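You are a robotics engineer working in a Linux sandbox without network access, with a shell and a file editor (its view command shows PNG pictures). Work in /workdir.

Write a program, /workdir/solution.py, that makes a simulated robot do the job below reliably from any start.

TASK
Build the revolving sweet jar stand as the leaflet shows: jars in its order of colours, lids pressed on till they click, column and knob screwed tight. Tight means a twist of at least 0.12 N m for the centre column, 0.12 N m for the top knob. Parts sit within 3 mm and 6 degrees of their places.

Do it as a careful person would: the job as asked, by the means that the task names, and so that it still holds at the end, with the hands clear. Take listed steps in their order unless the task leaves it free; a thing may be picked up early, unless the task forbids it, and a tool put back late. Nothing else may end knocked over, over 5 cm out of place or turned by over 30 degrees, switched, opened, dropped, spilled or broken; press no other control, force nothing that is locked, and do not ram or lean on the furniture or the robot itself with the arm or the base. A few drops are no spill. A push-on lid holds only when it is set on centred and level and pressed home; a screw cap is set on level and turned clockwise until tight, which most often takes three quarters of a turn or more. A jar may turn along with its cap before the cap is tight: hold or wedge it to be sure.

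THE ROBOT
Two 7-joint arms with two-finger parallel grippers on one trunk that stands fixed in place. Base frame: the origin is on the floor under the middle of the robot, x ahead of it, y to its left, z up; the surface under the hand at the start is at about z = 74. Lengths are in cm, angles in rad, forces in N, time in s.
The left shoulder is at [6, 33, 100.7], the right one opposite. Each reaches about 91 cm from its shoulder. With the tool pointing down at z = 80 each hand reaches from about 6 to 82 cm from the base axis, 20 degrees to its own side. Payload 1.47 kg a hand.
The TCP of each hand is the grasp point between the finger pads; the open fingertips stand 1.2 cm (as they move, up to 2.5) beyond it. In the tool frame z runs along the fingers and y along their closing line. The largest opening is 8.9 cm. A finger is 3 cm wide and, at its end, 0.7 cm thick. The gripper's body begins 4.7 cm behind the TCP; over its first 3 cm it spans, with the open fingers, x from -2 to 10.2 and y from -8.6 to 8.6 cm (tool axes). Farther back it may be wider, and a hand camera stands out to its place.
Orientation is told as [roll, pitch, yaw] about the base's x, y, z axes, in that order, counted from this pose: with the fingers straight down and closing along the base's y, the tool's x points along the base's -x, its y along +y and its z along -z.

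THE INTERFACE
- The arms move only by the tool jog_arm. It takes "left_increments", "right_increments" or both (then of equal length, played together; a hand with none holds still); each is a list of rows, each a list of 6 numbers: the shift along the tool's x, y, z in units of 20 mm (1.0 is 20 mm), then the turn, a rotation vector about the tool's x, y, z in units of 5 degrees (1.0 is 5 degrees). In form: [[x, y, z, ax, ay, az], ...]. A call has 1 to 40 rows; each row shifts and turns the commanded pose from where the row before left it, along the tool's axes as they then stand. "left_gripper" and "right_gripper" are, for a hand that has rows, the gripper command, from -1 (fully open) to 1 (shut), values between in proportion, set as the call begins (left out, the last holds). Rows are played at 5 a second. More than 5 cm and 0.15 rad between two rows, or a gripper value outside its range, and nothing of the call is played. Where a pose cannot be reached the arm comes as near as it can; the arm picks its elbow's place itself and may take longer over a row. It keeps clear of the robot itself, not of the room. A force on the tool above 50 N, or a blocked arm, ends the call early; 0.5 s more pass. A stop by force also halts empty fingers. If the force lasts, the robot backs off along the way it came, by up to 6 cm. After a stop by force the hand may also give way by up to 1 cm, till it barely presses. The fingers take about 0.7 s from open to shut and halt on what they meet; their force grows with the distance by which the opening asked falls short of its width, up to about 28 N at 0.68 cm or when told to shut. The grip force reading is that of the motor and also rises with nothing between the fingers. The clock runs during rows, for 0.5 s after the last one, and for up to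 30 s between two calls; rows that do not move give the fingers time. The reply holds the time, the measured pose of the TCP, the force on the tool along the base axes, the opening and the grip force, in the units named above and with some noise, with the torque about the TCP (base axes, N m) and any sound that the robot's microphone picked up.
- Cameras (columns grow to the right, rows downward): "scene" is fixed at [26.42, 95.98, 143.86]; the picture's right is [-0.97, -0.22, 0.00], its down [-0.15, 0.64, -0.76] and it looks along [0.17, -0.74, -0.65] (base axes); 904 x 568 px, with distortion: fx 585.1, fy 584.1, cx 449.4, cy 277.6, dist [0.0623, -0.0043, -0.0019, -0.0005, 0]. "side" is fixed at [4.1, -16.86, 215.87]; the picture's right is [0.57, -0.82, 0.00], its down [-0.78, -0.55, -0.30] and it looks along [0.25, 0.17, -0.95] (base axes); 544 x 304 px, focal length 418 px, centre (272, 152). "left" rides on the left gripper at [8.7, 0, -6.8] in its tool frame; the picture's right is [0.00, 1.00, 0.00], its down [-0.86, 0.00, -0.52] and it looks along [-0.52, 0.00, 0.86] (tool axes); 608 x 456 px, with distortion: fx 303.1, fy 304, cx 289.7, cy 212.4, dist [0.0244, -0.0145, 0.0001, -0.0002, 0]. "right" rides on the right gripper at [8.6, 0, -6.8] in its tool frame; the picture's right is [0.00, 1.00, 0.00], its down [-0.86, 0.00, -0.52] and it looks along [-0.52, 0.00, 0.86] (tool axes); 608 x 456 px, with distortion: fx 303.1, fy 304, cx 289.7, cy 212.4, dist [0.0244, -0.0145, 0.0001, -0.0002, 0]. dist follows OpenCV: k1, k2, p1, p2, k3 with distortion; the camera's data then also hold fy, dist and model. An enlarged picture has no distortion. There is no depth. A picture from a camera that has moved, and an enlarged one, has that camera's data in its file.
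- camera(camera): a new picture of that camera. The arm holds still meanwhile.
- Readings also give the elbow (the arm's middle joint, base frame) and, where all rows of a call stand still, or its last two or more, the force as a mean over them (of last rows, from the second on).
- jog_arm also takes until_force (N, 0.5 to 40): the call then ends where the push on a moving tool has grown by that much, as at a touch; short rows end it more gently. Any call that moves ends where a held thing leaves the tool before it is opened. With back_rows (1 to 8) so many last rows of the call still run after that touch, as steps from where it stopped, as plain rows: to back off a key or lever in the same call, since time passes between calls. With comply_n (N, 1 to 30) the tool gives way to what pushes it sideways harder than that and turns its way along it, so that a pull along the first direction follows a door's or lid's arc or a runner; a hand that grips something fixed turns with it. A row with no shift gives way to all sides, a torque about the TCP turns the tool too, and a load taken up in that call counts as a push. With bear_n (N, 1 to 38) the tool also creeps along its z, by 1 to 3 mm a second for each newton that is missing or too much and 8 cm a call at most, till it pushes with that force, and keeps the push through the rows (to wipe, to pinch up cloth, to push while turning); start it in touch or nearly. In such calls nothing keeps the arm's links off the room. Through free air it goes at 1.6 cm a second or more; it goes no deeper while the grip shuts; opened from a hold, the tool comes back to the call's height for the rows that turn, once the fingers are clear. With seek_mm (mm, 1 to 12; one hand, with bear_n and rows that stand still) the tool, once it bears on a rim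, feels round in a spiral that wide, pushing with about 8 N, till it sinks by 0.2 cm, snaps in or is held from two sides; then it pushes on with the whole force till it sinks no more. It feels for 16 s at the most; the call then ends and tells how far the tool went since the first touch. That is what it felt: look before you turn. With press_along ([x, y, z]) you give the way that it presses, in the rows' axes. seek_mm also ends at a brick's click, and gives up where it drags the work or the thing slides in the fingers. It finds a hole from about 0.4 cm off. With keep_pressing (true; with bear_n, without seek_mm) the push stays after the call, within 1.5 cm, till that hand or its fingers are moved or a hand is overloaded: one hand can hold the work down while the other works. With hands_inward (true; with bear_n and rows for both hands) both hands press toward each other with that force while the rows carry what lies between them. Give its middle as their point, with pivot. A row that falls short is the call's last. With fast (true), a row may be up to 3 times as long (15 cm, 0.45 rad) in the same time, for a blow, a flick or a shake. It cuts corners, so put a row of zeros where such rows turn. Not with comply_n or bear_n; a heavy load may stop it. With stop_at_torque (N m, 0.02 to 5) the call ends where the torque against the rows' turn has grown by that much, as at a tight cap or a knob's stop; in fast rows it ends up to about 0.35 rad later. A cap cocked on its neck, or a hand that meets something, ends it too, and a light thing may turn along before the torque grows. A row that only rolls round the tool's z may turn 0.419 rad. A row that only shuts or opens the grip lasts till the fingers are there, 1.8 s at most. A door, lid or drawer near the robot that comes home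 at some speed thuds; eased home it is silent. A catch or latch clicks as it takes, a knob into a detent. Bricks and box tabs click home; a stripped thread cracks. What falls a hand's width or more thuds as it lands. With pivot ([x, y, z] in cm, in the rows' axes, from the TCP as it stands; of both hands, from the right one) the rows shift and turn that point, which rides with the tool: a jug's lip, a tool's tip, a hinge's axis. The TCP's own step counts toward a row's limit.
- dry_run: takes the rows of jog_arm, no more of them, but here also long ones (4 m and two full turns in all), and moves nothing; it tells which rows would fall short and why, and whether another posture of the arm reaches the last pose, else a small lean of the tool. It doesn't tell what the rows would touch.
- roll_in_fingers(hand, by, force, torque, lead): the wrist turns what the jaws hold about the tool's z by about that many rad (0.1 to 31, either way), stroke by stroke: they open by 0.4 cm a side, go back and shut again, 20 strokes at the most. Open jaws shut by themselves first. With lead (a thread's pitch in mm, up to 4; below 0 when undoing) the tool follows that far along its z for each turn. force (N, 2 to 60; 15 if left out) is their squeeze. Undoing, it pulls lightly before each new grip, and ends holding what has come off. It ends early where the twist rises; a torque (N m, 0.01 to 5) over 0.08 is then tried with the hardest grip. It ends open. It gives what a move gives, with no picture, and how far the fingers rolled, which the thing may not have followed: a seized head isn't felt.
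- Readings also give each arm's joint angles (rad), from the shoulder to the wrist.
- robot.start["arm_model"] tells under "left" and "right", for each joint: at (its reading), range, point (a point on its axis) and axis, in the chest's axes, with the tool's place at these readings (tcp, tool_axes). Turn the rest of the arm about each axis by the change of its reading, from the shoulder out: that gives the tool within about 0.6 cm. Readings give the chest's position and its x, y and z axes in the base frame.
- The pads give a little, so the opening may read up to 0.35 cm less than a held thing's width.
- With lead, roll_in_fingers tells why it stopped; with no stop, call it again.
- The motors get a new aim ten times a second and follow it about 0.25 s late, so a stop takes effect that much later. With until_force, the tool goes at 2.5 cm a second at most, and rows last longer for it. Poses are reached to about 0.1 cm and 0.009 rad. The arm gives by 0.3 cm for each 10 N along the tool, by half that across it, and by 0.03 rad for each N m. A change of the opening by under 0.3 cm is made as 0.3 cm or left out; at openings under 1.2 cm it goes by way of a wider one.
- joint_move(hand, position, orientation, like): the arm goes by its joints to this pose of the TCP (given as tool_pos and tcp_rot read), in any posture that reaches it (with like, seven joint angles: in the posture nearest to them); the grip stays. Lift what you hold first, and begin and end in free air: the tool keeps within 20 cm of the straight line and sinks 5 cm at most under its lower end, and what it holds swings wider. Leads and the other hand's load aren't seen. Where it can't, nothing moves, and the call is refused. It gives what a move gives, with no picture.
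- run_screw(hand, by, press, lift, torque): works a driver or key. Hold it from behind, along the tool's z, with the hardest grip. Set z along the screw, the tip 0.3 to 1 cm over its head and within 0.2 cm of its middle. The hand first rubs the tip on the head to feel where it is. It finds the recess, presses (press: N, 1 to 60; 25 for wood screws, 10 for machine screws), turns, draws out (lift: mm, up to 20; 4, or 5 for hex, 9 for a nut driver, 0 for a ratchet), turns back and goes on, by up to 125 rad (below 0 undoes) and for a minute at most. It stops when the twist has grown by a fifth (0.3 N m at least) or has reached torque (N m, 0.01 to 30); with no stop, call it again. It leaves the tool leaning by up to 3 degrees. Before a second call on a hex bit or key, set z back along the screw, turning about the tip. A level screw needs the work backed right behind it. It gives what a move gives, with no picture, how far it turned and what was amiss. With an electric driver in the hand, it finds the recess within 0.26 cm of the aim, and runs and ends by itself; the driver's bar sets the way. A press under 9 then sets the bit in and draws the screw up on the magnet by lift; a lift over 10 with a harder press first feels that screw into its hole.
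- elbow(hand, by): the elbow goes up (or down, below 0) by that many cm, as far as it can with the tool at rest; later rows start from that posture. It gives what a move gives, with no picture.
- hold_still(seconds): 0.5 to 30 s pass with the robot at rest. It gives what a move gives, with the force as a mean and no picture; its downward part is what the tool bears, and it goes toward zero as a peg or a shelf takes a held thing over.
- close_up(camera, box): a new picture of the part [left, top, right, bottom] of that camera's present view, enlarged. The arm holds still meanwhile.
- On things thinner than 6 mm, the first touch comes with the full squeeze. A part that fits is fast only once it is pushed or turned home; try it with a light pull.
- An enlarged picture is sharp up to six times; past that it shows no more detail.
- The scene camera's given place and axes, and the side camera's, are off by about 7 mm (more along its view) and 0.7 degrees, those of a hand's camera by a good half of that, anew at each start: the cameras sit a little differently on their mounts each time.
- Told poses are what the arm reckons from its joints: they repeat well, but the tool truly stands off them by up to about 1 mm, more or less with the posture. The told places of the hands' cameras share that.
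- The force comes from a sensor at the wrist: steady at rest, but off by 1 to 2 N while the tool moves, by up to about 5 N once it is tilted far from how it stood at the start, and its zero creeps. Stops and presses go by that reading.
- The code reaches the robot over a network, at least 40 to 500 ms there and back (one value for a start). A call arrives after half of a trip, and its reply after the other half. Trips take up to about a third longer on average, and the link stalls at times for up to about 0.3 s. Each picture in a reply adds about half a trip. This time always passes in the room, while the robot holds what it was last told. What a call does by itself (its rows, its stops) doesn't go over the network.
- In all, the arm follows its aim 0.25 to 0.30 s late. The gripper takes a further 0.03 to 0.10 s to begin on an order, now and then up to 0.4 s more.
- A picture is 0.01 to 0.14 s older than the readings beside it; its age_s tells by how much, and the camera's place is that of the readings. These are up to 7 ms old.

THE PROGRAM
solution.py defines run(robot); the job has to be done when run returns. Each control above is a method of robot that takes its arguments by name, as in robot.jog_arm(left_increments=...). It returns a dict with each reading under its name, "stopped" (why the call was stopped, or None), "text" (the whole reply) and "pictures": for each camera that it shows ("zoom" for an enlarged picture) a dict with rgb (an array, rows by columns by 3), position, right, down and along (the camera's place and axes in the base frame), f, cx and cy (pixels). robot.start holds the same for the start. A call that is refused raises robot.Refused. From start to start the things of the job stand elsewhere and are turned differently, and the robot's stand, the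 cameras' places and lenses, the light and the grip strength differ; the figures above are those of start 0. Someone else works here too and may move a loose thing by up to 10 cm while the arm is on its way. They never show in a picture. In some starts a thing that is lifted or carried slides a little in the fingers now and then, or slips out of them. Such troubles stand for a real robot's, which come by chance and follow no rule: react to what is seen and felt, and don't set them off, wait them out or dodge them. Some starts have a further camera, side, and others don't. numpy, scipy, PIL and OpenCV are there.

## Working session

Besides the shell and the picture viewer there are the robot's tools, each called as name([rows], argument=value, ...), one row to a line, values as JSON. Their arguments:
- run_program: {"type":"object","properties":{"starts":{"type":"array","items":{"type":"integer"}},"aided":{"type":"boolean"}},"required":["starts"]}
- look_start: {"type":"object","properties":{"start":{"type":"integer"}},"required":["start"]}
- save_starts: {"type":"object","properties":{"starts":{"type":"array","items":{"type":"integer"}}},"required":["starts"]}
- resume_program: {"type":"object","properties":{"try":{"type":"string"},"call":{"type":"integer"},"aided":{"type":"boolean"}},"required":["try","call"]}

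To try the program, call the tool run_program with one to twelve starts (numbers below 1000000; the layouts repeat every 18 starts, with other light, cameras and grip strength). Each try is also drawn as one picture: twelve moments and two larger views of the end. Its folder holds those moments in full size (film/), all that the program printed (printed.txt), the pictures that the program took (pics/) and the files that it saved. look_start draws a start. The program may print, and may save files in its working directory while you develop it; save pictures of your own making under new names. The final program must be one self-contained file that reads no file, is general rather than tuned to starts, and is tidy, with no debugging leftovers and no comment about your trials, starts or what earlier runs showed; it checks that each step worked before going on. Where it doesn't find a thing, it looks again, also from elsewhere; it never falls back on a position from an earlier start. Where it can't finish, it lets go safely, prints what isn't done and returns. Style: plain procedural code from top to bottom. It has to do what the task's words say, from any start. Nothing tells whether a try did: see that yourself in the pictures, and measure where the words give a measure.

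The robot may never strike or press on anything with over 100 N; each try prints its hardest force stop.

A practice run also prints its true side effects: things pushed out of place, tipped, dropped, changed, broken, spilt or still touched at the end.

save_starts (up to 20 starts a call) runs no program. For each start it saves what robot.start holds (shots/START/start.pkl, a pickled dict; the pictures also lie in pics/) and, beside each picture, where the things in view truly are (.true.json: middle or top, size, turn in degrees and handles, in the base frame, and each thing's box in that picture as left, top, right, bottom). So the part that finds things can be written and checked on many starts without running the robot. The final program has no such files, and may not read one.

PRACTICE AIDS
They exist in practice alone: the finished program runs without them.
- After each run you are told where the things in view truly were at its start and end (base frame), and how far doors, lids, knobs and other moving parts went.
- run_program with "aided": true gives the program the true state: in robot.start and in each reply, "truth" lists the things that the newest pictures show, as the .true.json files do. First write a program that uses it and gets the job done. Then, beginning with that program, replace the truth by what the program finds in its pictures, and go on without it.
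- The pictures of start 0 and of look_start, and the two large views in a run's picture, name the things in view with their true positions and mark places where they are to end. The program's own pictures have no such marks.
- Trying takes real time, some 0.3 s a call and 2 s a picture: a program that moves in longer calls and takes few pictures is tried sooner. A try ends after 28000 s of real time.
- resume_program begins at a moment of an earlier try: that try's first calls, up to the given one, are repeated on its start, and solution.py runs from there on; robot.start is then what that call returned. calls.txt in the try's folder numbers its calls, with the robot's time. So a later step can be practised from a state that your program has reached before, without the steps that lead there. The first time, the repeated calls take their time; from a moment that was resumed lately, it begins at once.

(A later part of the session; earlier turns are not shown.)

```bash
cd /workdir && wc -l src/*.py && cat src/a_const.py src/b_geom.py
```

```text
  108 src/a_const.py
  151 src/b_geom.py
  286 src/c_vision.py
  162 src/c_vision2.py
  254 src/d_motion.py
   85 src/e_search.py
  227 src/f_handle.py
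  281 src/g_build.py
 1554 total
"""Builds the revolving sweet jar stand. Lengths in cm, angles in rad, forces in N."""
import cv2
import numpy as np
from scipy.optimize import least_squares
from scipy.spatial.transform import Rotation

EX, EY, EZ = np.eye(3)
UPRIGHT = np.eye(3)
TOOL_DOWN = np.diag([-1.0, 1.0, -1.0])
FULL_GAP = 8.88
UPPER_ARM, FOREARM, FOREARM_DROOP, WRIST_OFFSET, WRIST_LENGTH = 29.8, 35.1, 0.226, 7.6, 24.7

# Straight edges of the open +y finger in the tool frame; the other finger is its mirror image.
FINGER_EDGES = [
    ((-1.442, 4.440, 0.70), (-1.444, 4.441, -3.20), 24),
    ((-1.100, 4.433, 1.048), (1.100, 4.430, 1.046), 20),
    ((1.614, 5.125, 0.85), (1.619, 5.125, -0.10), 14),
    ((1.428, 4.750, 1.144), (1.428, 5.100, 1.144), 8),
    ((0.806, 5.824, -0.50), (0.810, 5.826, -1.30), 12),
]

# The parts are turned shapes. profile: (radius, height) outline of the solid;
# circles: edges that show in a picture; sides: walls whose silhouettes show;
# patch: radius, height and filled share of the disc that holds its colour.
SHAPES = {
    'foot': dict(
        profile=[(0, 0), (7.2, 0), (7.2, .8), (1.6, 2.0), (1.6, 2.4), (.5, 2.4), (.5, 6.4), (.4, 6.5),
                 (.4, 7.45), (.3, 7.6), (0, 7.6)],
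        circles=[(7.19, .8), (1.59, 2.35), (.305, 7.6)],
        sides=[(.49, 2.9, .49, 6.2), (.41, 6.6, .41, 7.3)], patch=(7.0, .8, 1.0)),
    'bearing': dict(
        profile=[(.55, 0), (1.5, 0), (1.5, 1), (.68, 1), (.55, .87)],
        circles=[(1.49, 1.0), (.67, 1.0)],
        sides=[]),
    'large carrier': dict(
        profile=[(.55, 0), (9.4, 0), (9.4, .3), (1.3, .3), (1.3, 3), (.55, 3)],
        circles=[(9.38, .3), (1.29, 3.0), (.54, 3.0)],
        sides=[(1.29, .8, 1.29, 2.8)], rings=(4, 6.1)),
    'small carrier': dict(
        profile=[(.55, 0), (8.5, 0), (8.5, .3), (1.3, .3), (1.3, 3), (.55, 3)],
        circles=[(8.48, .3), (1.29, 3.0), (.54, 3.0)],
        sides=[(1.29, .8, 1.29, 2.8)], rings=(3, 5.2)),
    'column': dict(
        profile=[(0, 0), (1.6, 0), (1.6, 1.4), (1.2, 1.4), (1.2, 7.0), (1.6, 7.0), (1.6, 7.4), (.5, 7.4),
                 (.5, 11.4), (.4, 11.5), (.4, 12.45), (.3, 12.6), (0, 12.6)],
        circles=[(1.59, 0), (1.59, 1.4), (1.59, 7.0), (1.59, 7.4), (.305, 12.6)],
        sides=[(1.59, .1, 1.59, 1.3), (1.19, 1.6, 1.19, 6.8), (.49, 7.7, .49, 11.2), (.41, 11.6, .41, 12.3)],
        patch=(4.0, 3.7, .35)),
    'knob': dict(
        profile=[(0, 0), (1.1, 0), (1.1, 1.3), (1.38, 1.7), (1.38, 2.8), (.8, 3.5), (0, 3.5)],
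        circles=[(1.09, 0), (1.09, 1.3), (1.36, 2.8), (.78, 3.5)],
        sides=[(1.09, .1, 1.09, 1.2), (1.36, 1.8, 1.36, 2.7), (1.28, 2.9, .86, 3.4)], patch=(1.9, 1.8, .6)),
    'jar': dict(
        profile=[(0, 0), (2.6, 0), (2.6, 4.6), (2.0, 5.1), (2.0, 6.2), (1.75, 6.2), (1.75, 4.6), (0, 4.6)],
        circles=[(2.62, 1.9), (2.62, 3.55), (2.6, 4.6), (2.0, 6.0), (1.75, 6.17)],
        sides=[(2.6, .4, 2.6, 4.5)], patch=(2.7, 3.3, .9)),
    'lid': dict(
        profile=[(0, 0), (2.35, 0), (2.35, 1.0), (.7, 1.15), (.9, 1.7), (.9, 2.3), (.58, 2.6), (0, 2.6)],
        circles=[(2.33, 1.0), (.89, 2.3), (.58, 2.6)],
        sides=[]),
}
RING_CIRCLES = [(2.9, 1.2), (2.69, 1.0)]

# How a part is held: its width there, and how far the fingertips stay above its bottom.
GRIPS = {'bearing': (3.0, .15), 'large carrier': (2.6, 1.4), 'small carrier': (2.6, 1.4), 'column': (3.2, 6.2),
         'knob': (2.75, 1.3), 'jar': (5.2, 2.6), 'lid': (1.8, 1.3)}
# Parts that have fallen over. tilts: how far from upright they can rest; width, along: where they are held;
# leans: leans of the hand (above 0 with the camera up) that leave room over the table before and after righting;
# righted: the tilt at which they are let go to stand.
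FALLEN = {
    'column': dict(tilts=[np.pi / 2], width=2.4, along=4.3, leans=(.85, -.52), righted=0.0),
    'knob': dict(tilts=[np.pi / 2], width=2.75, along=2.55, leans=(1.05, -.52), righted=0.0),
    'jar': dict(tilts=[np.pi / 2], width=5.2, along=3.2, leans=(.85, -.55), righted=0.0),
    'lid': dict(tilts=[2.41, np.pi / 2], width=4.7, along=0.5, leans=(1.05, -.52), righted=0.84),
    'bearing': dict(tilts=[np.pi / 2], width=3.0, along=0.5, leans=(.4, -.4), righted=0.7),
}
SLACK = 1.6  # how much wider than a part the fingers open
SITE, LOWER_SITE = 16.0, 12.5  # within these radii the finished stand and its lower tier are in the hand's way
CRUISE = 4.5  # least height over the table, beyond the usual clearance, of a hand on its way

# Heights over the table at which the parts on the axis sit before they are screwed down, and where their spindles end.
LEVELS = {'lower bearing': 2.4, 'large carrier': 3.4, 'column': 6.95, 'upper bearing': 14.0, 'small carrier': 15.0,
          'knob': 18.8}
SPINDLE_TIPS = (7.6, 19.2)
THREAD_PITCH, TORQUE = 1.25, 0.26  # mm, N m
THREAD_TURN = {'column': 18.7, 'knob': 37.5}  # how far they turn from the thread's start until they are home

# The leaflet's jars, anticlockwise from above.
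LOWER_JARS = ['red', 'yellow', 'green', 'purple']
UPPER_JARS = ['orange', 'blue', 'white']

# Name, kind and colour of every part, the most striking ones first.
PARTS = ([('foot', 'foot', 'green'), ('large carrier', 'large carrier', None), ('small carrier', 'small carrier', None)]
         + [(c + ' jar', 'jar', c) for c in LOWER_JARS + UPPER_JARS if c != 'white']
         + [('column', 'column', 'green'), ('knob', 'knob', 'yellow')]
         + [(f'lid {n}', 'lid', None) for n in range(1, 8)]
         + [('white jar', 'jar', 'white'), ('bearing 1', 'bearing', None), ('bearing 2', 'bearing', None)])

# Hues as (red over green, green over blue) in logarithms, counted from the hue of the table.
HUES = dict(red=(.7, -.2), yellow=(.1, .65), green=(-.6, .15), purple=(.11, -.65), orange=(.45, .4),
            blue=(-.31, -.7), white=(-.1, -.17))
CELL = 0.2  # size of a pixel in a picture that is laid flat on the table

S = {}  # what the program knows at the moment: readings, calibration, places of things


class Trouble(Exception):
    """A step could not be done."""


# ---------------------------------------------------------------- geometry

def unit(v):
    return v / np.maximum(np.linalg.norm(v, axis=-1, keepdims=True), 1e-9)


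def turn(vector):
    return Rotation.from_rotvec(vector).as_matrix()


def turn_between(Ra, Rb):
    """Rotation vector, in the base frame, that takes Ra to Rb."""
    return Rotation.from_matrix(Rb @ Ra.T).as_rotvec()


def heading(angle):
    return np.array([np.cos(angle), np.sin(angle), 0.0])


def bearing_of(v):
    return np.arctan2(v[1], v[0])


def apart(a, b):
    return float(np.hypot(a[0] - b[0], a[1] - b[1]))


def wrap(angle, period=2 * np.pi):
    return (angle + period / 2) % period - period / 2


def tool_axes(side, lean=0.0):
    """Fingers down with the camera at the bearing `side`, then leant so that the camera rises."""
    return turn(EZ * (side + np.pi)) @ TOOL_DOWN @ turn(EY * lean)


def tip_length(gap):
    """How far the fingertips stand beyond the TCP at this opening."""
    return np.sqrt(5.5 ** 2 - (3.5465 - (FULL_GAP - gap) / 2) ** 2) - 3.0


def thing(kind, origin, axes=UPRIGHT, **more):
    return dict(kind=kind, o=np.array(origin, float), R=axes, **more)


def into_frame(part, p, R):
    return dict(part, o=(part['o'] - p) @ R, R=R.T @ part['R'])


def out_of_frame(part, p, R):
    return dict(part, o=p + R @ part['o'], R=R @ part['R'])


def pieces(part):
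    """A part and all that has been built onto it."""
    riders = [out_of_frame(rider, part['o'], part['R']) for rider in part.get('riders', ())]
    return [dict(part, riders=()), *riders]


def height_of(kind):
    return max(z for _, z in SHAPES[kind]['profile'])


def radius_of(kind):
    return max(r for r, _ in SHAPES[kind]['profile'])


def middle_of(part):
    return part['o'] + part['R'][:, 2] * height_of(part['kind']) / 2


def alike(a, b, tolerance):
    """Whether two parts are in the same place, at both ends of their axes."""
    return all(np.linalg.norm(a['o'] - b['o'] + (a['R'] - b['R'])[:, 2] * z) < tolerance for z in (0, height_of(a['kind'])))


def ring_offsets(kind):
    """Middles of a carrier's rings in its own frame, anticlockwise from above."""
    count, radius = SHAPES[kind].get('rings', (0, 0))
    return [radius * heading(2 * np.pi * k / count) for k in range(count)]


def circle(r, z, count, middle=np.zeros(3)):
    a = (np.arange(count) + 0.3) * 2 * np.pi / count
    return (middle + np.stack([r * np.cos(a), r * np.sin(a), z + 0 * a], 1),
            np.stack([-np.sin(a), np.cos(a), 0 * a], 1))


def segment(a, b, count):
    a, b = np.array(a, float), np.array(b, float)
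    return np.linspace(a, b, count), np.tile(unit(b - a), (count, 1))


def joined(curves):
    return np.vstack([c[0] for c in curves]), np.vstack([c[1] for c in curves])


def hull_points(part):
    """Points all over a part's surface, in the base frame."""
    points = [circle(r, z, 12)[0] for r, z in SHAPES[part['kind']]['profile']]
    return part['o'] + np.vstack(points) @ part['R'].T


def upright(part):
    return part['R'][2, 2] > 0.9


def tilt_of(part):
    return np.arctan2(np.hypot(*part['R'][:2, 2]), part['R'][2, 2])


def tilted_axes(angle, tilt):
    """Axes of a part whose top leans by `tilt` toward this bearing."""
    return turn(EZ * angle) @ turn(EY * tilt)


def levelled(part, tilt=0.0):
    """The axes of a part turned the shortest way to stand, or to rest at a tilt with the hand above it."""
    if tilt:
        return tilted_axes(bearing_of(part['R'][:, 2]), tilt)
    return turn(unit(np.cross(part['R'][:, 2], EZ)) * tilt_of(part)) @ part['R']


def resting(part, R, spot, height):
    """The part at rest on the table with these axes, the point at `height` on its axis over the spot."""
    origin = np.array([spot[0], spot[1], 0.0]) - R[:, 2] * height
    origin[2] = S['table'] + max(r * np.hypot(*R[:2, 2]) - z * R[2, 2] for r, z in SHAPES[part['kind']]['profile'])
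    return dict(part, o=origin, R=R)


def posts(part):
    """Upright cylinders (x, y, radius, top) that enclose a part."""
    if part.get('riders'):
        return np.vstack([posts(piece) for piece in pieces(part)])
    profile = np.array(SHAPES[part['kind']]['profile'], float)
    if upright(part):
        profile = np.array([v for v in profile if not ((profile >= v).all(1) & (profile > v).any(1)).any()])
    else:
        steps = [np.linspace(a, b, 2 + int(abs(b[1] - a[1]))) for a, b in zip(profile[1:], profile[2:-1])]
        profile = np.vstack(steps)
    middles = part['o'] + np.outer(profile[:, 1], part['R'][:, 2])
    rim = profile[:, 0] * np.hypot(*part['R'][:2, 2])
    return np.column_stack([middles[:, :2], profile[:, 0], middles[:, 2] + rim])


def overlap(a, b):
    """Whether two parts would take up the same piece of table."""
    pa, pb = posts(a), posts(b)
    return bool((np.linalg.norm(pa[:, None, :2] - pb[:, :2], axis=2) < pa[:, None, 2] + pb[:, 2] - 0.7).any())
```

```bash
cd /workdir && cat src/c_vision.py
```

```text
# ---------------------------------------------------------------- pictures

def picture_axes(picture):
    u, _, vt = np.linalg.svd(np.array([picture['right'], picture['down'], picture['along']]))
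    return u @ vt


def plain_view(picture):
    """A picture without distortion, with its camera's told place."""
    rgb = np.ascontiguousarray(picture['rgb'][..., :3])
    if 'dist' in picture:
        lens = np.array([[picture['f'], 0, picture['cx']], [0, picture['fy'], picture['cy']], [0, 0, 1]])
        square = lens.copy()
        square[1, 1] = picture['f']
        rgb = cv2.undistort(rgb, lens, np.array(picture['dist'], float), None, square)
    return dict(rgb=rgb, f=picture['f'], c=np.array([picture['cx'], picture['cy']]), slopes={},
                C=np.array(picture['position'], float), A=picture_axes(picture))


def nudged(view, offset):
    """The view with its camera shifted and turned, both along the camera's own axes."""
    return dict(view, C=view['C'] + offset[:3] @ view['A'], A=turn(offset[3:]).T @ view['A'])


def project(view, points):
    d = (points - view['C']) @ view['A'].T
    return view['f'] * d[..., :2] / np.maximum(d[..., 2:], 0.5) + view['c']


def hand_view(hand, picture):
    """A hand camera's picture with the corrected camera, the tool's pose and where the fingers hide things."""
    arm, view = S[hand], plain_view(picture)
    R = view['A'].T @ arm['mount axes']
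    p = view['C'] - R @ arm['mount']
    view = dict(nudged(view, arm['offset']), p=p, R=R, hand=hand)
    view['fingers'] = np.zeros(view['rgb'].shape[:2], np.uint8)
    for box in finger_boxes(gap(hand)):
        corners = project(view, p + box @ R.T)
        cv2.fillConvexPoly(view['fingers'], cv2.convexHull(np.round(corners).astype(np.int32)), 1)
    return view


def finger_boxes(opening):
    """Corners of boxes round the fingers and their links, in the tool frame."""
    y, tip = opening / 2, tip_length(opening)
    sizes = [(1.7, y - .08, y + .8, tip + .05, tip - 5.0), (1.1, y + .5, y + 1.5, tip - 1.3, tip - 5.0),
             (1.5, y + .1, y + 3.0, tip - 4.2, tip - 6.2), (1.5, y + .5, y + 4.4, tip - 5.6, tip - 7.5)]
    return [np.array([(x, side * v, z) for x in (-w, w) for v in (y0, y1) for z in (z0, z1)])
            for w, y0, y1, z0, z1 in sizes for side in (1, -1)]


def look(hand, points=None, margin=0.0):
    """A new picture of a hand's camera: all of it, or enlarged to show these points and a margin."""
    if points is None:
        return hand_view(hand, S['robot'].camera(camera=hand)['pictures'][hand])
    arm = S[hand]
    p, R = pose(hand)
    camera = nudged(dict(arm['lens'], C=p + R @ arm['mount'], A=arm['mount axes'] @ R.T), arm['offset'])
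    pixels = project(camera, points)
    pad = margin * camera['f'] / np.linalg.norm(points.mean(0) - camera['C'])
    low, high = pixels.min(0) - pad, pixels.max(0) + pad
    frame = arm['lens']['size']
    size = frame * np.clip(((high - low) / frame).max(), 0.2, 0.98)
    corner = np.clip((low + high - size) / 2, 0, frame - size)
    box = [int(v) for v in (*corner, *(corner + size))]
    return hand_view(hand, S['robot'].close_up(camera=hand, box=box)['pictures']['zoom'])


def slopes(view, blur):
    """Gradients of brightness and hue, and the size that grain alone gives them."""
    if blur not in view['slopes']:
        logs = np.log(view['rgb'].astype(np.float32) + 12)
        tones = np.dstack([logs.mean(2), 2 * (logs[..., 0] - logs[..., 1]), 2 * (logs[..., 1] - logs[..., 2])])
        tones = cv2.GaussianBlur(tones, (0, 0), blur)
        gx, gy = (cv2.Sobel(tones, -1, i, 1 - i) * (blur * 2.5 / 8) for i in (1, 0))
        grain = float(np.percentile(np.linalg.norm(gx[::4, ::4], axis=2), 40))
        view['slopes'][blur] = gx, gy, max(grain, 0.008)
    return view['slopes'][blur]


def edge_weight(slope, grain):
    return np.clip((slope - 1.5 * grain) / (slope + 1.5 * grain + 0.03), 0, 1)


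def image_normals(view, points, tangents):
    pixels = project(view, points)
    along = unit(project(view, points + 0.01 * tangents) - pixels)
    return pixels, np.stack([along[:, 1], -along[:, 0]], 1)


def find_edges(view, points, tangents, reach):
    """For each model point the nearest clear edge across it: pixel, normal and weight."""
    gx, gy, grain = slopes(view, 1.2)
    pixels, normals = image_normals(view, points, tangents)
    steps = np.arange(-reach, reach + 0.1, 0.5)
    grid = (pixels[:, None] + steps[None, :, None] * normals[:, None]).astype(np.float32)
    gx, gy = (cv2.remap(g, grid, None, cv2.INTER_LINEAR) for g in (gx, gy))
    slope = np.linalg.norm(gx * normals[:, None, :1] + gy * normals[:, None, 1:], axis=2)
    askew = np.linalg.norm(gx * normals[:, None, 1:] - gy * normals[:, None, :1], axis=2)
    square = np.clip(1.4 - 2 * (askew - grain) / (slope + 1e-6), 0, 1)
    inner = slope[:, 1:-1]
    merit = ((inner > slope[:, :-2]) & (inner >= slope[:, 2:])) * square[:, 1:-1]
    merit = merit * edge_weight(inner, grain) * np.exp(-0.5 * (steps[1:-1] / (0.6 * reach)) ** 2)
    rows, best = np.arange(len(points)), merit.argmax(1) + 1
    a, b, c = (slope[rows, best + k] for k in (-1, 0, 1))
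    weights = np.where(merit.max(1) > 0, edge_weight(b, grain) * square[rows, best], 0)
    offsets = np.where(weights > 0, steps[best] + 0.25 * (a - c) / np.minimum(a - 2 * b + c, -1e-6), 0)
    return pixels + offsets[:, None] * normals, normals, weights


def edge_maps(view, blur):
    """How clear an edge each pixel has, for eight directions of its normal."""
    key = ('maps', blur)
    if key not in view['slopes']:
        gx, gy, grain = slopes(view, blur)
        xx, xy, yy = (gx * gx).sum(2), (gx * gy).sum(2), (gy * gy).sum(2)
        maps = []
        for angle in np.arange(8) * np.pi / 8:
            c, s = np.float32(np.cos(angle)), np.float32(np.sin(angle))
            across = np.sqrt(np.maximum(c * c * xx + 2 * c * s * xy + s * s * yy, 0))
            along = np.sqrt(np.maximum(s * s * xx - 2 * c * s * xy + c * c * yy, 0))
            maps.append(edge_weight(across, grain) * np.clip(1 - along / (across + 1e-6), 0, 1))
        view['slopes'][key] = np.array(maps)
    return view['slopes'][key]


def best_shift(view, points, tangents, reach, blur):
    """The shift in pixels, up to `reach`, that lays the model best on the picture's edges, and its merit."""
    maps, reach = edge_maps(view, blur), int(np.ceil(reach))
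    pixels, normals = image_normals(view, points, tangents)
    bins = np.round(np.arctan2(normals[:, 1], normals[:, 0]) * 8 / np.pi).astype(int) % 8
    total = np.zeros((2 * reach + 1, 2 * reach + 1), np.float32)
    rows, cols = maps.shape[1:]
    for (u, v), k in zip(np.round(pixels).astype(int) - reach, bins):
        u0, v0, u1, v1 = max(u, 0), max(v, 0), min(u + 2 * reach + 1, cols), min(v + 2 * reach + 1, rows)
        if u1 > u0 and v1 > v0:
            total[v0 - v:v1 - v, u0 - u:u1 - u] += maps[k, v0:v1, u0:u1]
    v, u = np.unravel_index(total.argmax(), total.shape)
    return np.array([u - reach, v - reach], float), float(total.max()) / len(points)


def hidden_by(part, points, eye):
    """Which of these points the part hides from the eye."""
    shape = SHAPES[part['kind']]
    if 'section' not in shape:
        corners = np.array(shape['profile']) * 100
        section = np.zeros((int(corners[:, 1].max()) + 3, int(corners[:, 0].max()) + 3), np.uint8)
        cv2.fillPoly(section, [np.round(corners + [0, 1]).astype(np.int32)], 1)
        shape['section'] = cv2.erode(section, np.ones((9, 9), np.uint8))
    section = shape['section']
    points, eye = (points - part['o']) @ part['R'], (eye - part['o']) @ part['R']
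    rays, half = unit(eye - points), np.array([section.shape[1], 0, section.shape[0] / 2]) / 100
    hidden = np.linalg.norm(np.cross(half * EZ - points, rays), axis=1) < np.linalg.norm(half)
    steps = np.r_[np.arange(0.05, 1, 0.05), np.arange(1, 26, 0.15)]
    path = points[hidden, None] + steps[None, :, None] * rays[hidden, None]
    r = np.minimum(np.hypot(path[..., 0], path[..., 1]) * 100 + 0.5, section.shape[1] - 1).astype(int)
    z = np.clip(path[..., 2] * 100 + 1.5, 0, section.shape[0] - 1).astype(int)
    hidden[hidden] = section[z, r].any(1)
    return hidden


def edges_of(part, eye):
    """Points and tangents of a part's edges as seen from the eye, hidden or not, in the base frame."""
    shape, eye = SHAPES[part['kind']], (eye - part['o']) @ part['R']
    curves = [circle(r, z, int(16 + 22 * r ** 0.75)) for r, z in shape['circles']]
    curves += [circle(r, z, 48, middle) for middle in ring_offsets(part['kind']) for r, z in RING_CIRCLES]
    for r0, z0, r1, z1 in shape['sides']:
        cosine = (r0 + (r1 - r0) / (z1 - z0) * (eye[2] - z0)) / max(np.hypot(eye[0], eye[1]), 1e-6)
        if abs(cosine) < 0.9:
            for side in (1, -1):
                out = heading(bearing_of(eye) + side * np.arccos(cosine))
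                curves.append(segment(r0 * out + z0 * EZ, r1 * out + z1 * EZ, int(3 + 4 * (z1 - z0))))
    points, tangents = joined(curves)
    return part['o'] + points @ part['R'].T, tangents @ part['R'].T


def outline(view, part, others=()):
    """Those edges of a part and its riders that this view can show."""
    points, tangents = joined([edges_of(piece, view['C']) for piece in pieces(part)])
    pixels = np.round(project(view, points)).astype(int)
    keep = ((pixels >= 4) & (pixels < np.array(view['rgb'].shape[1::-1]) - 4)).all(1)
    keep[keep] = view['fingers'][pixels[keep, 1], pixels[keep, 0]] == 0
    for body in [piece for whole in (part, *others) for piece in pieces(whole)]:
        keep[keep] = ~hidden_by(body, points[keep], view['C'])
    return points[keep], tangents[keep]


def fit(view, part, shifts, turns=(), span=1.0, swing=0.0, others=(), pivot=None):
    """Lays a part's edges on the picture.

    shifts and turns are the ways in which the part may have moved, each as long as it is likely to be.
    The first two shifts are searched `span` far, the first turn `swing` far. The result's score is
    the share of its edges that were found.
    """
    shifts, turns = np.array(shifts, float), np.array(turns, float).reshape(-1, 3)
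    pivot = middle_of(part) if pivot is None else pivot

    def moved(points, x):
        return (points - pivot) @ turn(x[len(shifts):] @ turns).T + pivot + x[:len(shifts)] @ shifts

    def placed(x):
        return dict(part, o=moved(part['o'], x), R=turn(x[len(shifts):] @ turns) @ part['R'])

    x = np.zeros(len(shifts) + len(turns))
    scale = view['f'] / np.linalg.norm(middle_of(part) - view['C'])
    points, tangents = outline(view, part, others)
    if len(points) < 15:
        return dict(part, score=0.0)
    if swing:
        angles = np.linspace(-swing, swing, 2 * int(swing / 0.03) + 1)
        merits = [best_shift(view, (points - pivot) @ Q.T + pivot, tangents @ Q.T, min(span, 0.5) * scale, 2.5)[1]
                  for Q in turn(np.outer(angles, unit(turns[0])))]
        x[len(shifts)] = angles[np.argmax(merits)] / np.linalg.norm(turns[0])
    for reach, blur in ((span * scale, 2.5), (min(span, 0.4) * scale, 1.2), (9, 0), (6, 0), (4, 0), (3, 0), (3, 0)):
        points, tangents = outline(view, placed(x), others)
        if len(points) < 15:
            return dict(part, score=0.0)
        if blur:
            middle = points.mean(0)
            per_shift = (project(view, middle + 0.01 * shifts[:2]) - project(view, middle)).T / 0.01
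            x[:2] += np.linalg.lstsq(per_shift, best_shift(view, points, tangents, reach, blur)[0], rcond=None)[0]
            continue
        edges, normals, weights = find_edges(view, points, tangents, reach)
        rest = (points - pivot - x[:len(shifts)] @ shifts) @ turn(x[len(shifts):] @ turns) + pivot

        def misses(x):
            return ((project(view, moved(rest, x)) - edges) * normals).sum(1)

        x = least_squares(lambda x: np.r_[weights * misses(x), x], x, loss='soft_l1', f_scale=reach / 4,
                          max_nfev=12).x
    return dict(placed(x), score=float(np.mean(np.minimum(weights / 0.3, 1) * (np.abs(misses(x)) < 1.5))))


def calibrate(hand):
    """Finds how a hand's camera truly sits on its mount, from the edges of the open fingers."""
    arm = S[hand]
    wide = S['robot'].camera(camera=hand)['pictures'][hand]
    size = np.array(wide['rgb'].shape[1::-1], float)
    arm['lens'] = dict(f=wide['f'], c=np.array([wide['cx'], wide['cy']]), size=size)
    p, R = pose(hand)
    fingers = []
    for side, (left, right) in ((-1, (0.03, 0.46)), (1, (0.52, 0.95))):
        box = [int(v) for v in np.array([left, 0.5, right, 0.93]) * np.tile(size, 2)]
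        view = plain_view(S['robot'].close_up(camera=hand, box=box)['pictures']['zoom'])
        view.update(C=(view['C'] - p) @ R, A=view['A'] @ R)
        flip = np.array([1, side, 1])
        fingers.append((view, *joined([segment(flip * a, flip * b, n) for a, b, n in FINGER_EDGES])))
    arm['mount'], arm['mount axes'] = view['C'], view['A']

    def refined(offset, targets):
        def misses(offset):
            return np.concatenate([w * ((project(nudged(view, offset), points) - edges) * normals).sum(1)
                                   for (view, points, _), (edges, normals, w) in zip(fingers, targets)])
        usual = np.array([0.3, 0.3, 0.5, 0.005, 0.005, 0.005])
        offset = least_squares(lambda x: np.r_[misses(x), 0.25 * x / usual], offset, loss='soft_l1',
                               f_scale=0.4, x_scale=usual, max_nfev=20).x
        return offset, misses(offset)

    tries = []
    for depth in (0.0, -0.8, 0.8):
        offset, targets = np.array([0, 0, depth, 0, 0, 0.0]), []
        for view, points, tangents in fingers:
            view = nudged(view, offset)
            pixels, normals = image_normals(view, points, tangents)
            targets.append((pixels + best_shift(dark_only(view), points, tangents, 110, 2.5)[0], normals, 1.0))
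        offset, _ = refined(offset, targets)
        for reach in (12, 8, 5, 3, 3):
            targets = [find_edges(nudged(dark_only(view), offset), points, tangents, reach)
                       for view, points, tangents in fingers]
            offset, misses = refined(offset, targets)
        seen = np.concatenate([w for _, _, w in targets]) > 0.4
        tries.append((float(np.mean(seen & (np.abs(misses) < 0.5))), offset))
    score, arm['offset'] = max(tries, key=lambda t: t[0])
    return score


def dark_only(view):
    """The view in grey with all that is light made even, so that the black fingers stand out."""
    if 'dark' not in view['slopes']:
        grey = view['rgb'].max(2)
        level = 0.8 * np.percentile(grey, 75)
        view['slopes']['dark'] = np.dstack([np.minimum(grey, level).astype(np.uint8)] * 3), {}
    rgb, cache = view['slopes']['dark']
    return dict(view, rgb=rgb, slopes=cache)
```

```bash
cd /workdir && cat src/c_vision2.py
```

```text
# ---------------------------------------------------------------- finding things on the table

def laid_flat(view):
    """The picture as it lies on the table round the camera: spots, tones, hues and where it shows anything."""
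    if 'flat' not in view['slopes']:
        steps = np.arange(-44, 44, CELL)
        x, y = np.meshgrid(round(view['C'][0]) + steps, round(view['C'][1]) + steps)
        spots = np.dstack([x, y, 0 * x + S['table']])
        pixels = project(view, spots).astype(np.float32)
        rgb = cv2.remap(view['rgb'], pixels, None, cv2.INTER_LINEAR)
        hidden = cv2.remap(view['fingers'] | (view['rgb'].max(2) == 0), pixels, None, cv2.INTER_NEAREST, borderValue=1)
        shown = cv2.dilate(hidden, disc(0.6)) == 0
        logs = cv2.GaussianBlur(np.log(rgb.astype(np.float32) + 8), (0, 0), 1.0)
        hues = logs[..., :2] - logs[..., 1:]
        arm = S[view['hand']]
        if 'table hue' not in arm:
            arm['table hue'] = commonest_hue(hues[shown & (np.hypot(x - x.mean(), y - y.mean()) < 30)])
        hues -= arm['table hue']
        light = logs.mean(2)
        bare = shown & (np.linalg.norm(hues, axis=2) < 0.09)
        light -= np.median(light[bare]) if bare.any() else 0
        view['slopes']['flat'] = dict(spots=spots, rgb=rgb, slopes={}, shown=shown, hues=hues, light=light,
                                      bare=bare & (light > -0.7))
    return view['slopes']['flat']


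def commonest_hue(hues):
    counts, *edges = np.histogram2d(*hues.T, bins=100, range=[(-1, 1), (-1, 1)])
    peak = np.unravel_index(cv2.GaussianBlur(counts, (0, 0), 1.5).argmax(), counts.shape)
    peak = np.array([edges[0][peak[0]], edges[1][peak[1]]])
    return np.median(hues[np.linalg.norm(hues - peak, axis=1) < 0.08], axis=0)


def disc(radius, hole=-1.0):
    steps = np.arange(-int(radius / CELL), int(radius / CELL) + 1) * CELL
    distance = np.hypot(*np.meshgrid(steps, steps))
    return ((distance <= radius) & (distance > hole)).astype(np.uint8)


def share(mask, kernel):
    return cv2.filter2D(mask.astype(np.float32), -1, kernel / np.float32(kernel.sum()))


def coloured(flat, colour):
    """Where the flat picture has this colour."""
    if colour == 'white':
        return flat['shown'] & (np.linalg.norm(flat['hues'] - HUES[colour], axis=2) < 0.12)
    names = [name for name in HUES if name != 'white']
    along = flat['hues'] @ unit(np.array([HUES[name] for name in names])).T
    return flat['shown'] & (along.argmax(2) == names.index(colour)) & (along.max(2) > (0.4 if colour in ('blue', 'purple') else 0.25))


def roundness(flat, radius):
    """For each spot, how much of a circle of this radius round it lies on edges."""
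    gx, gy, grain = slopes(flat, 1.2)
    xx, xy, yy = (gx * gx).sum(2), (gx * gy).sum(2), (gy * gy).sum(2)
    weight = edge_weight(np.sqrt(xx + yy), grain) * flat['shown'] / (xx + yy + 1e-9)
    steps = np.arange(-int(radius / CELL) - 3, int(radius / CELL) + 4) * CELL
    x, y = np.meshgrid(steps, steps)
    ring = np.exp(-0.5 * ((np.hypot(x, y) - radius) / (0.7 * CELL)) ** 2)
    angle = 2 * np.arctan2(y, x)
    return (cv2.filter2D(weight * (xx - yy), -1, ring * np.cos(angle) / ring.sum())
            + cv2.filter2D(weight * 2 * xy, -1, ring * np.sin(angle) / ring.sum()))


def likely_spots(view, kind, colour):
    """Spots on the table, as the camera sees them, that look like this part, each with its merit."""
    flat, shape, above = laid_flat(view), SHAPES[kind], view['C'][2] - S['table']
    radius, height = shape['patch'][:2] if colour else shape['circles'][0]
    radius *= above / (above - height)
    if colour:
        mask = coloured(flat, colour)
        merit = (share(mask, disc(radius)) - share(mask, disc(radius + 2.5, radius + 1))) / shape['patch'][2]
    else:
        merit = 1.5 * roundness(flat, radius)
    around = disc(radius + 2.5, radius + 0.7)
    merit *= share(flat['bare'], around) > np.maximum(0.35 * share(flat['shown'], around), 0.15)
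    merit, found = cv2.GaussianBlur(merit, (0, 0), 2.0 if colour else 0.5), []
    while merit.max() > 0.4 and len(found) < 14:
        row, col = np.unravel_index(merit.argmax(), merit.shape)
        found.append((float(merit[row, col]), flat['spots'][row, col]))
        cv2.circle(merit, (int(col), int(row)), int(radius / CELL), 0, -1)
    return found


def postures(part):
    """The ways in which a part may rest. Apart from the two screws, only a part that was lost can have fallen over."""
    kind = part['kind']
    if 'rings' in SHAPES[kind]:
        return [turn(EZ * a) for a in np.arange(12) * np.pi / 6 / SHAPES[kind]['rings'][0]]
    if kind in THREAD_TURN or (kind in FALLEN and part['name'] in S['last seen']):
        return [UPRIGHT] + [tilted_axes(a, tilt) for a in np.arange(20) * np.pi / 10 for tilt in FALLEN[kind]['tilts']]
    return [UPRIGHT]


def fit_resting(view, part, span, others=()):
    turns = [0.15 * EZ] if 'rings' in SHAPES[part['kind']] or not upright(part) else []
    return fit(view, part, [EX, EY], turns, span, others=others)


def telling_height(part):
    """Where on its axis the colour or the circle lies by which a part is spotted."""
    shape = SHAPES[part['kind']]
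    return shape['patch'][1] if part['colour'] else shape['circles'][0][1]


def recognise(view, part, spot):
    """The part in the posture that fits best where the camera sees it over this spot."""
    height, guesses = telling_height(part), []
    for R in postures(part):
        guess = resting(part, R, spot, height)
        level = guess['o'][2] + R[2, 2] * height
        guess = resting(part, R, view['C'] + (spot - view['C']) * (level - view['C'][2]) / (spot[2] - view['C'][2]), height)
        points, tangents = outline(view, guess)
        if len(points) >= 15:
            reach = 0.8 * view['f'] / np.linalg.norm(spot - view['C'])
            guesses.append((best_shift(view, points, tangents, reach, 1.2)[1], guess))
    guesses = [guess for _, guess in sorted(guesses, key=lambda g: -g[0])[:3]]
    return max([fit_resting(view, guess, 0.8) for guess in guesses] or [dict(part, score=0.0)], key=lambda p: p['score'])


def spot_missing(views):
    """Looks through these pictures for all parts whose places are not known."""
    things, sightings = S['things'], {}
    for name, kind, colour in PARTS:
        if name in things or name in S['used']:
            continue
        if (kind, colour) not in sightings:
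            found = []
            for view in views:
                for merit, spot in likely_spots(view, kind, colour):
                    part = recognise(view, thing(kind, spot, name=name, colour=colour), spot)
                    slant = apart(spot, view['C']) / (view['C'][2] - S['table'])
                    if part['score'] > (0.36 if colour else 0.58):
                        found.append(dict(part, merit=part['score'] + 0.5 * min(merit, 1) - 0.15 * slant))
            sightings[kind, colour] = sorted(found, key=lambda part: -part['merit'])
        wrong = [part for part in S['mistakes'] if part['kind'] == kind]
        for part in sightings[kind, colour]:
            if not any(overlap(part, other) for other in things.values()) and sum(overlap(part, w) for w in wrong) < 2:
                things[name] = dict(part, name=name)
                break


def spot_leaflet(views):
    """Posts that enclose what is paper-white and stands behind the parts, leaning back from the robot."""
    x, y = np.meshgrid(np.arange(40, 105, 1.0), np.arange(-50, 95, 1.0))
    paper, bare = np.zeros(x.shape, bool), np.zeros(x.shape, bool)
    for view in views:
        flat = laid_flat(view)
        cells = ((np.dstack([x, y]) - flat['spots'][0, 0, :2]) / CELL).astype(np.float32)
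        white = coloured(flat, 'white') & (flat['light'] > -0.6)
        paper |= cv2.remap(share(white, disc(1.5)), cells, None, cv2.INTER_NEAREST) > 0.5
        bare |= cv2.remap(share(flat['bare'], disc(1.5)), cells, None, cv2.INTER_NEAREST) > 0.6
    for part in S['things'].values():
        bare |= np.hypot(x - part['o'][0], y - part['o'][1]) < radius_of(part['kind']) + 1.5
    paper = cv2.morphologyEx((paper & ~bare).astype(np.uint8), cv2.MORPH_CLOSE, np.ones((5, 5), np.uint8))
    paper = cv2.morphologyEx(paper, cv2.MORPH_OPEN, np.ones((7, 7), np.uint8))
    depth = np.cumsum(paper, axis=1)
    keep = (paper > 0) & (depth < 22) & (x % 2 == 0) & (y % 2 == 0)
    return np.column_stack([x[keep], y[keep], 0 * x[keep] + 1.4, S['table'] + np.minimum(2.0 * depth[keep], 28)])
```

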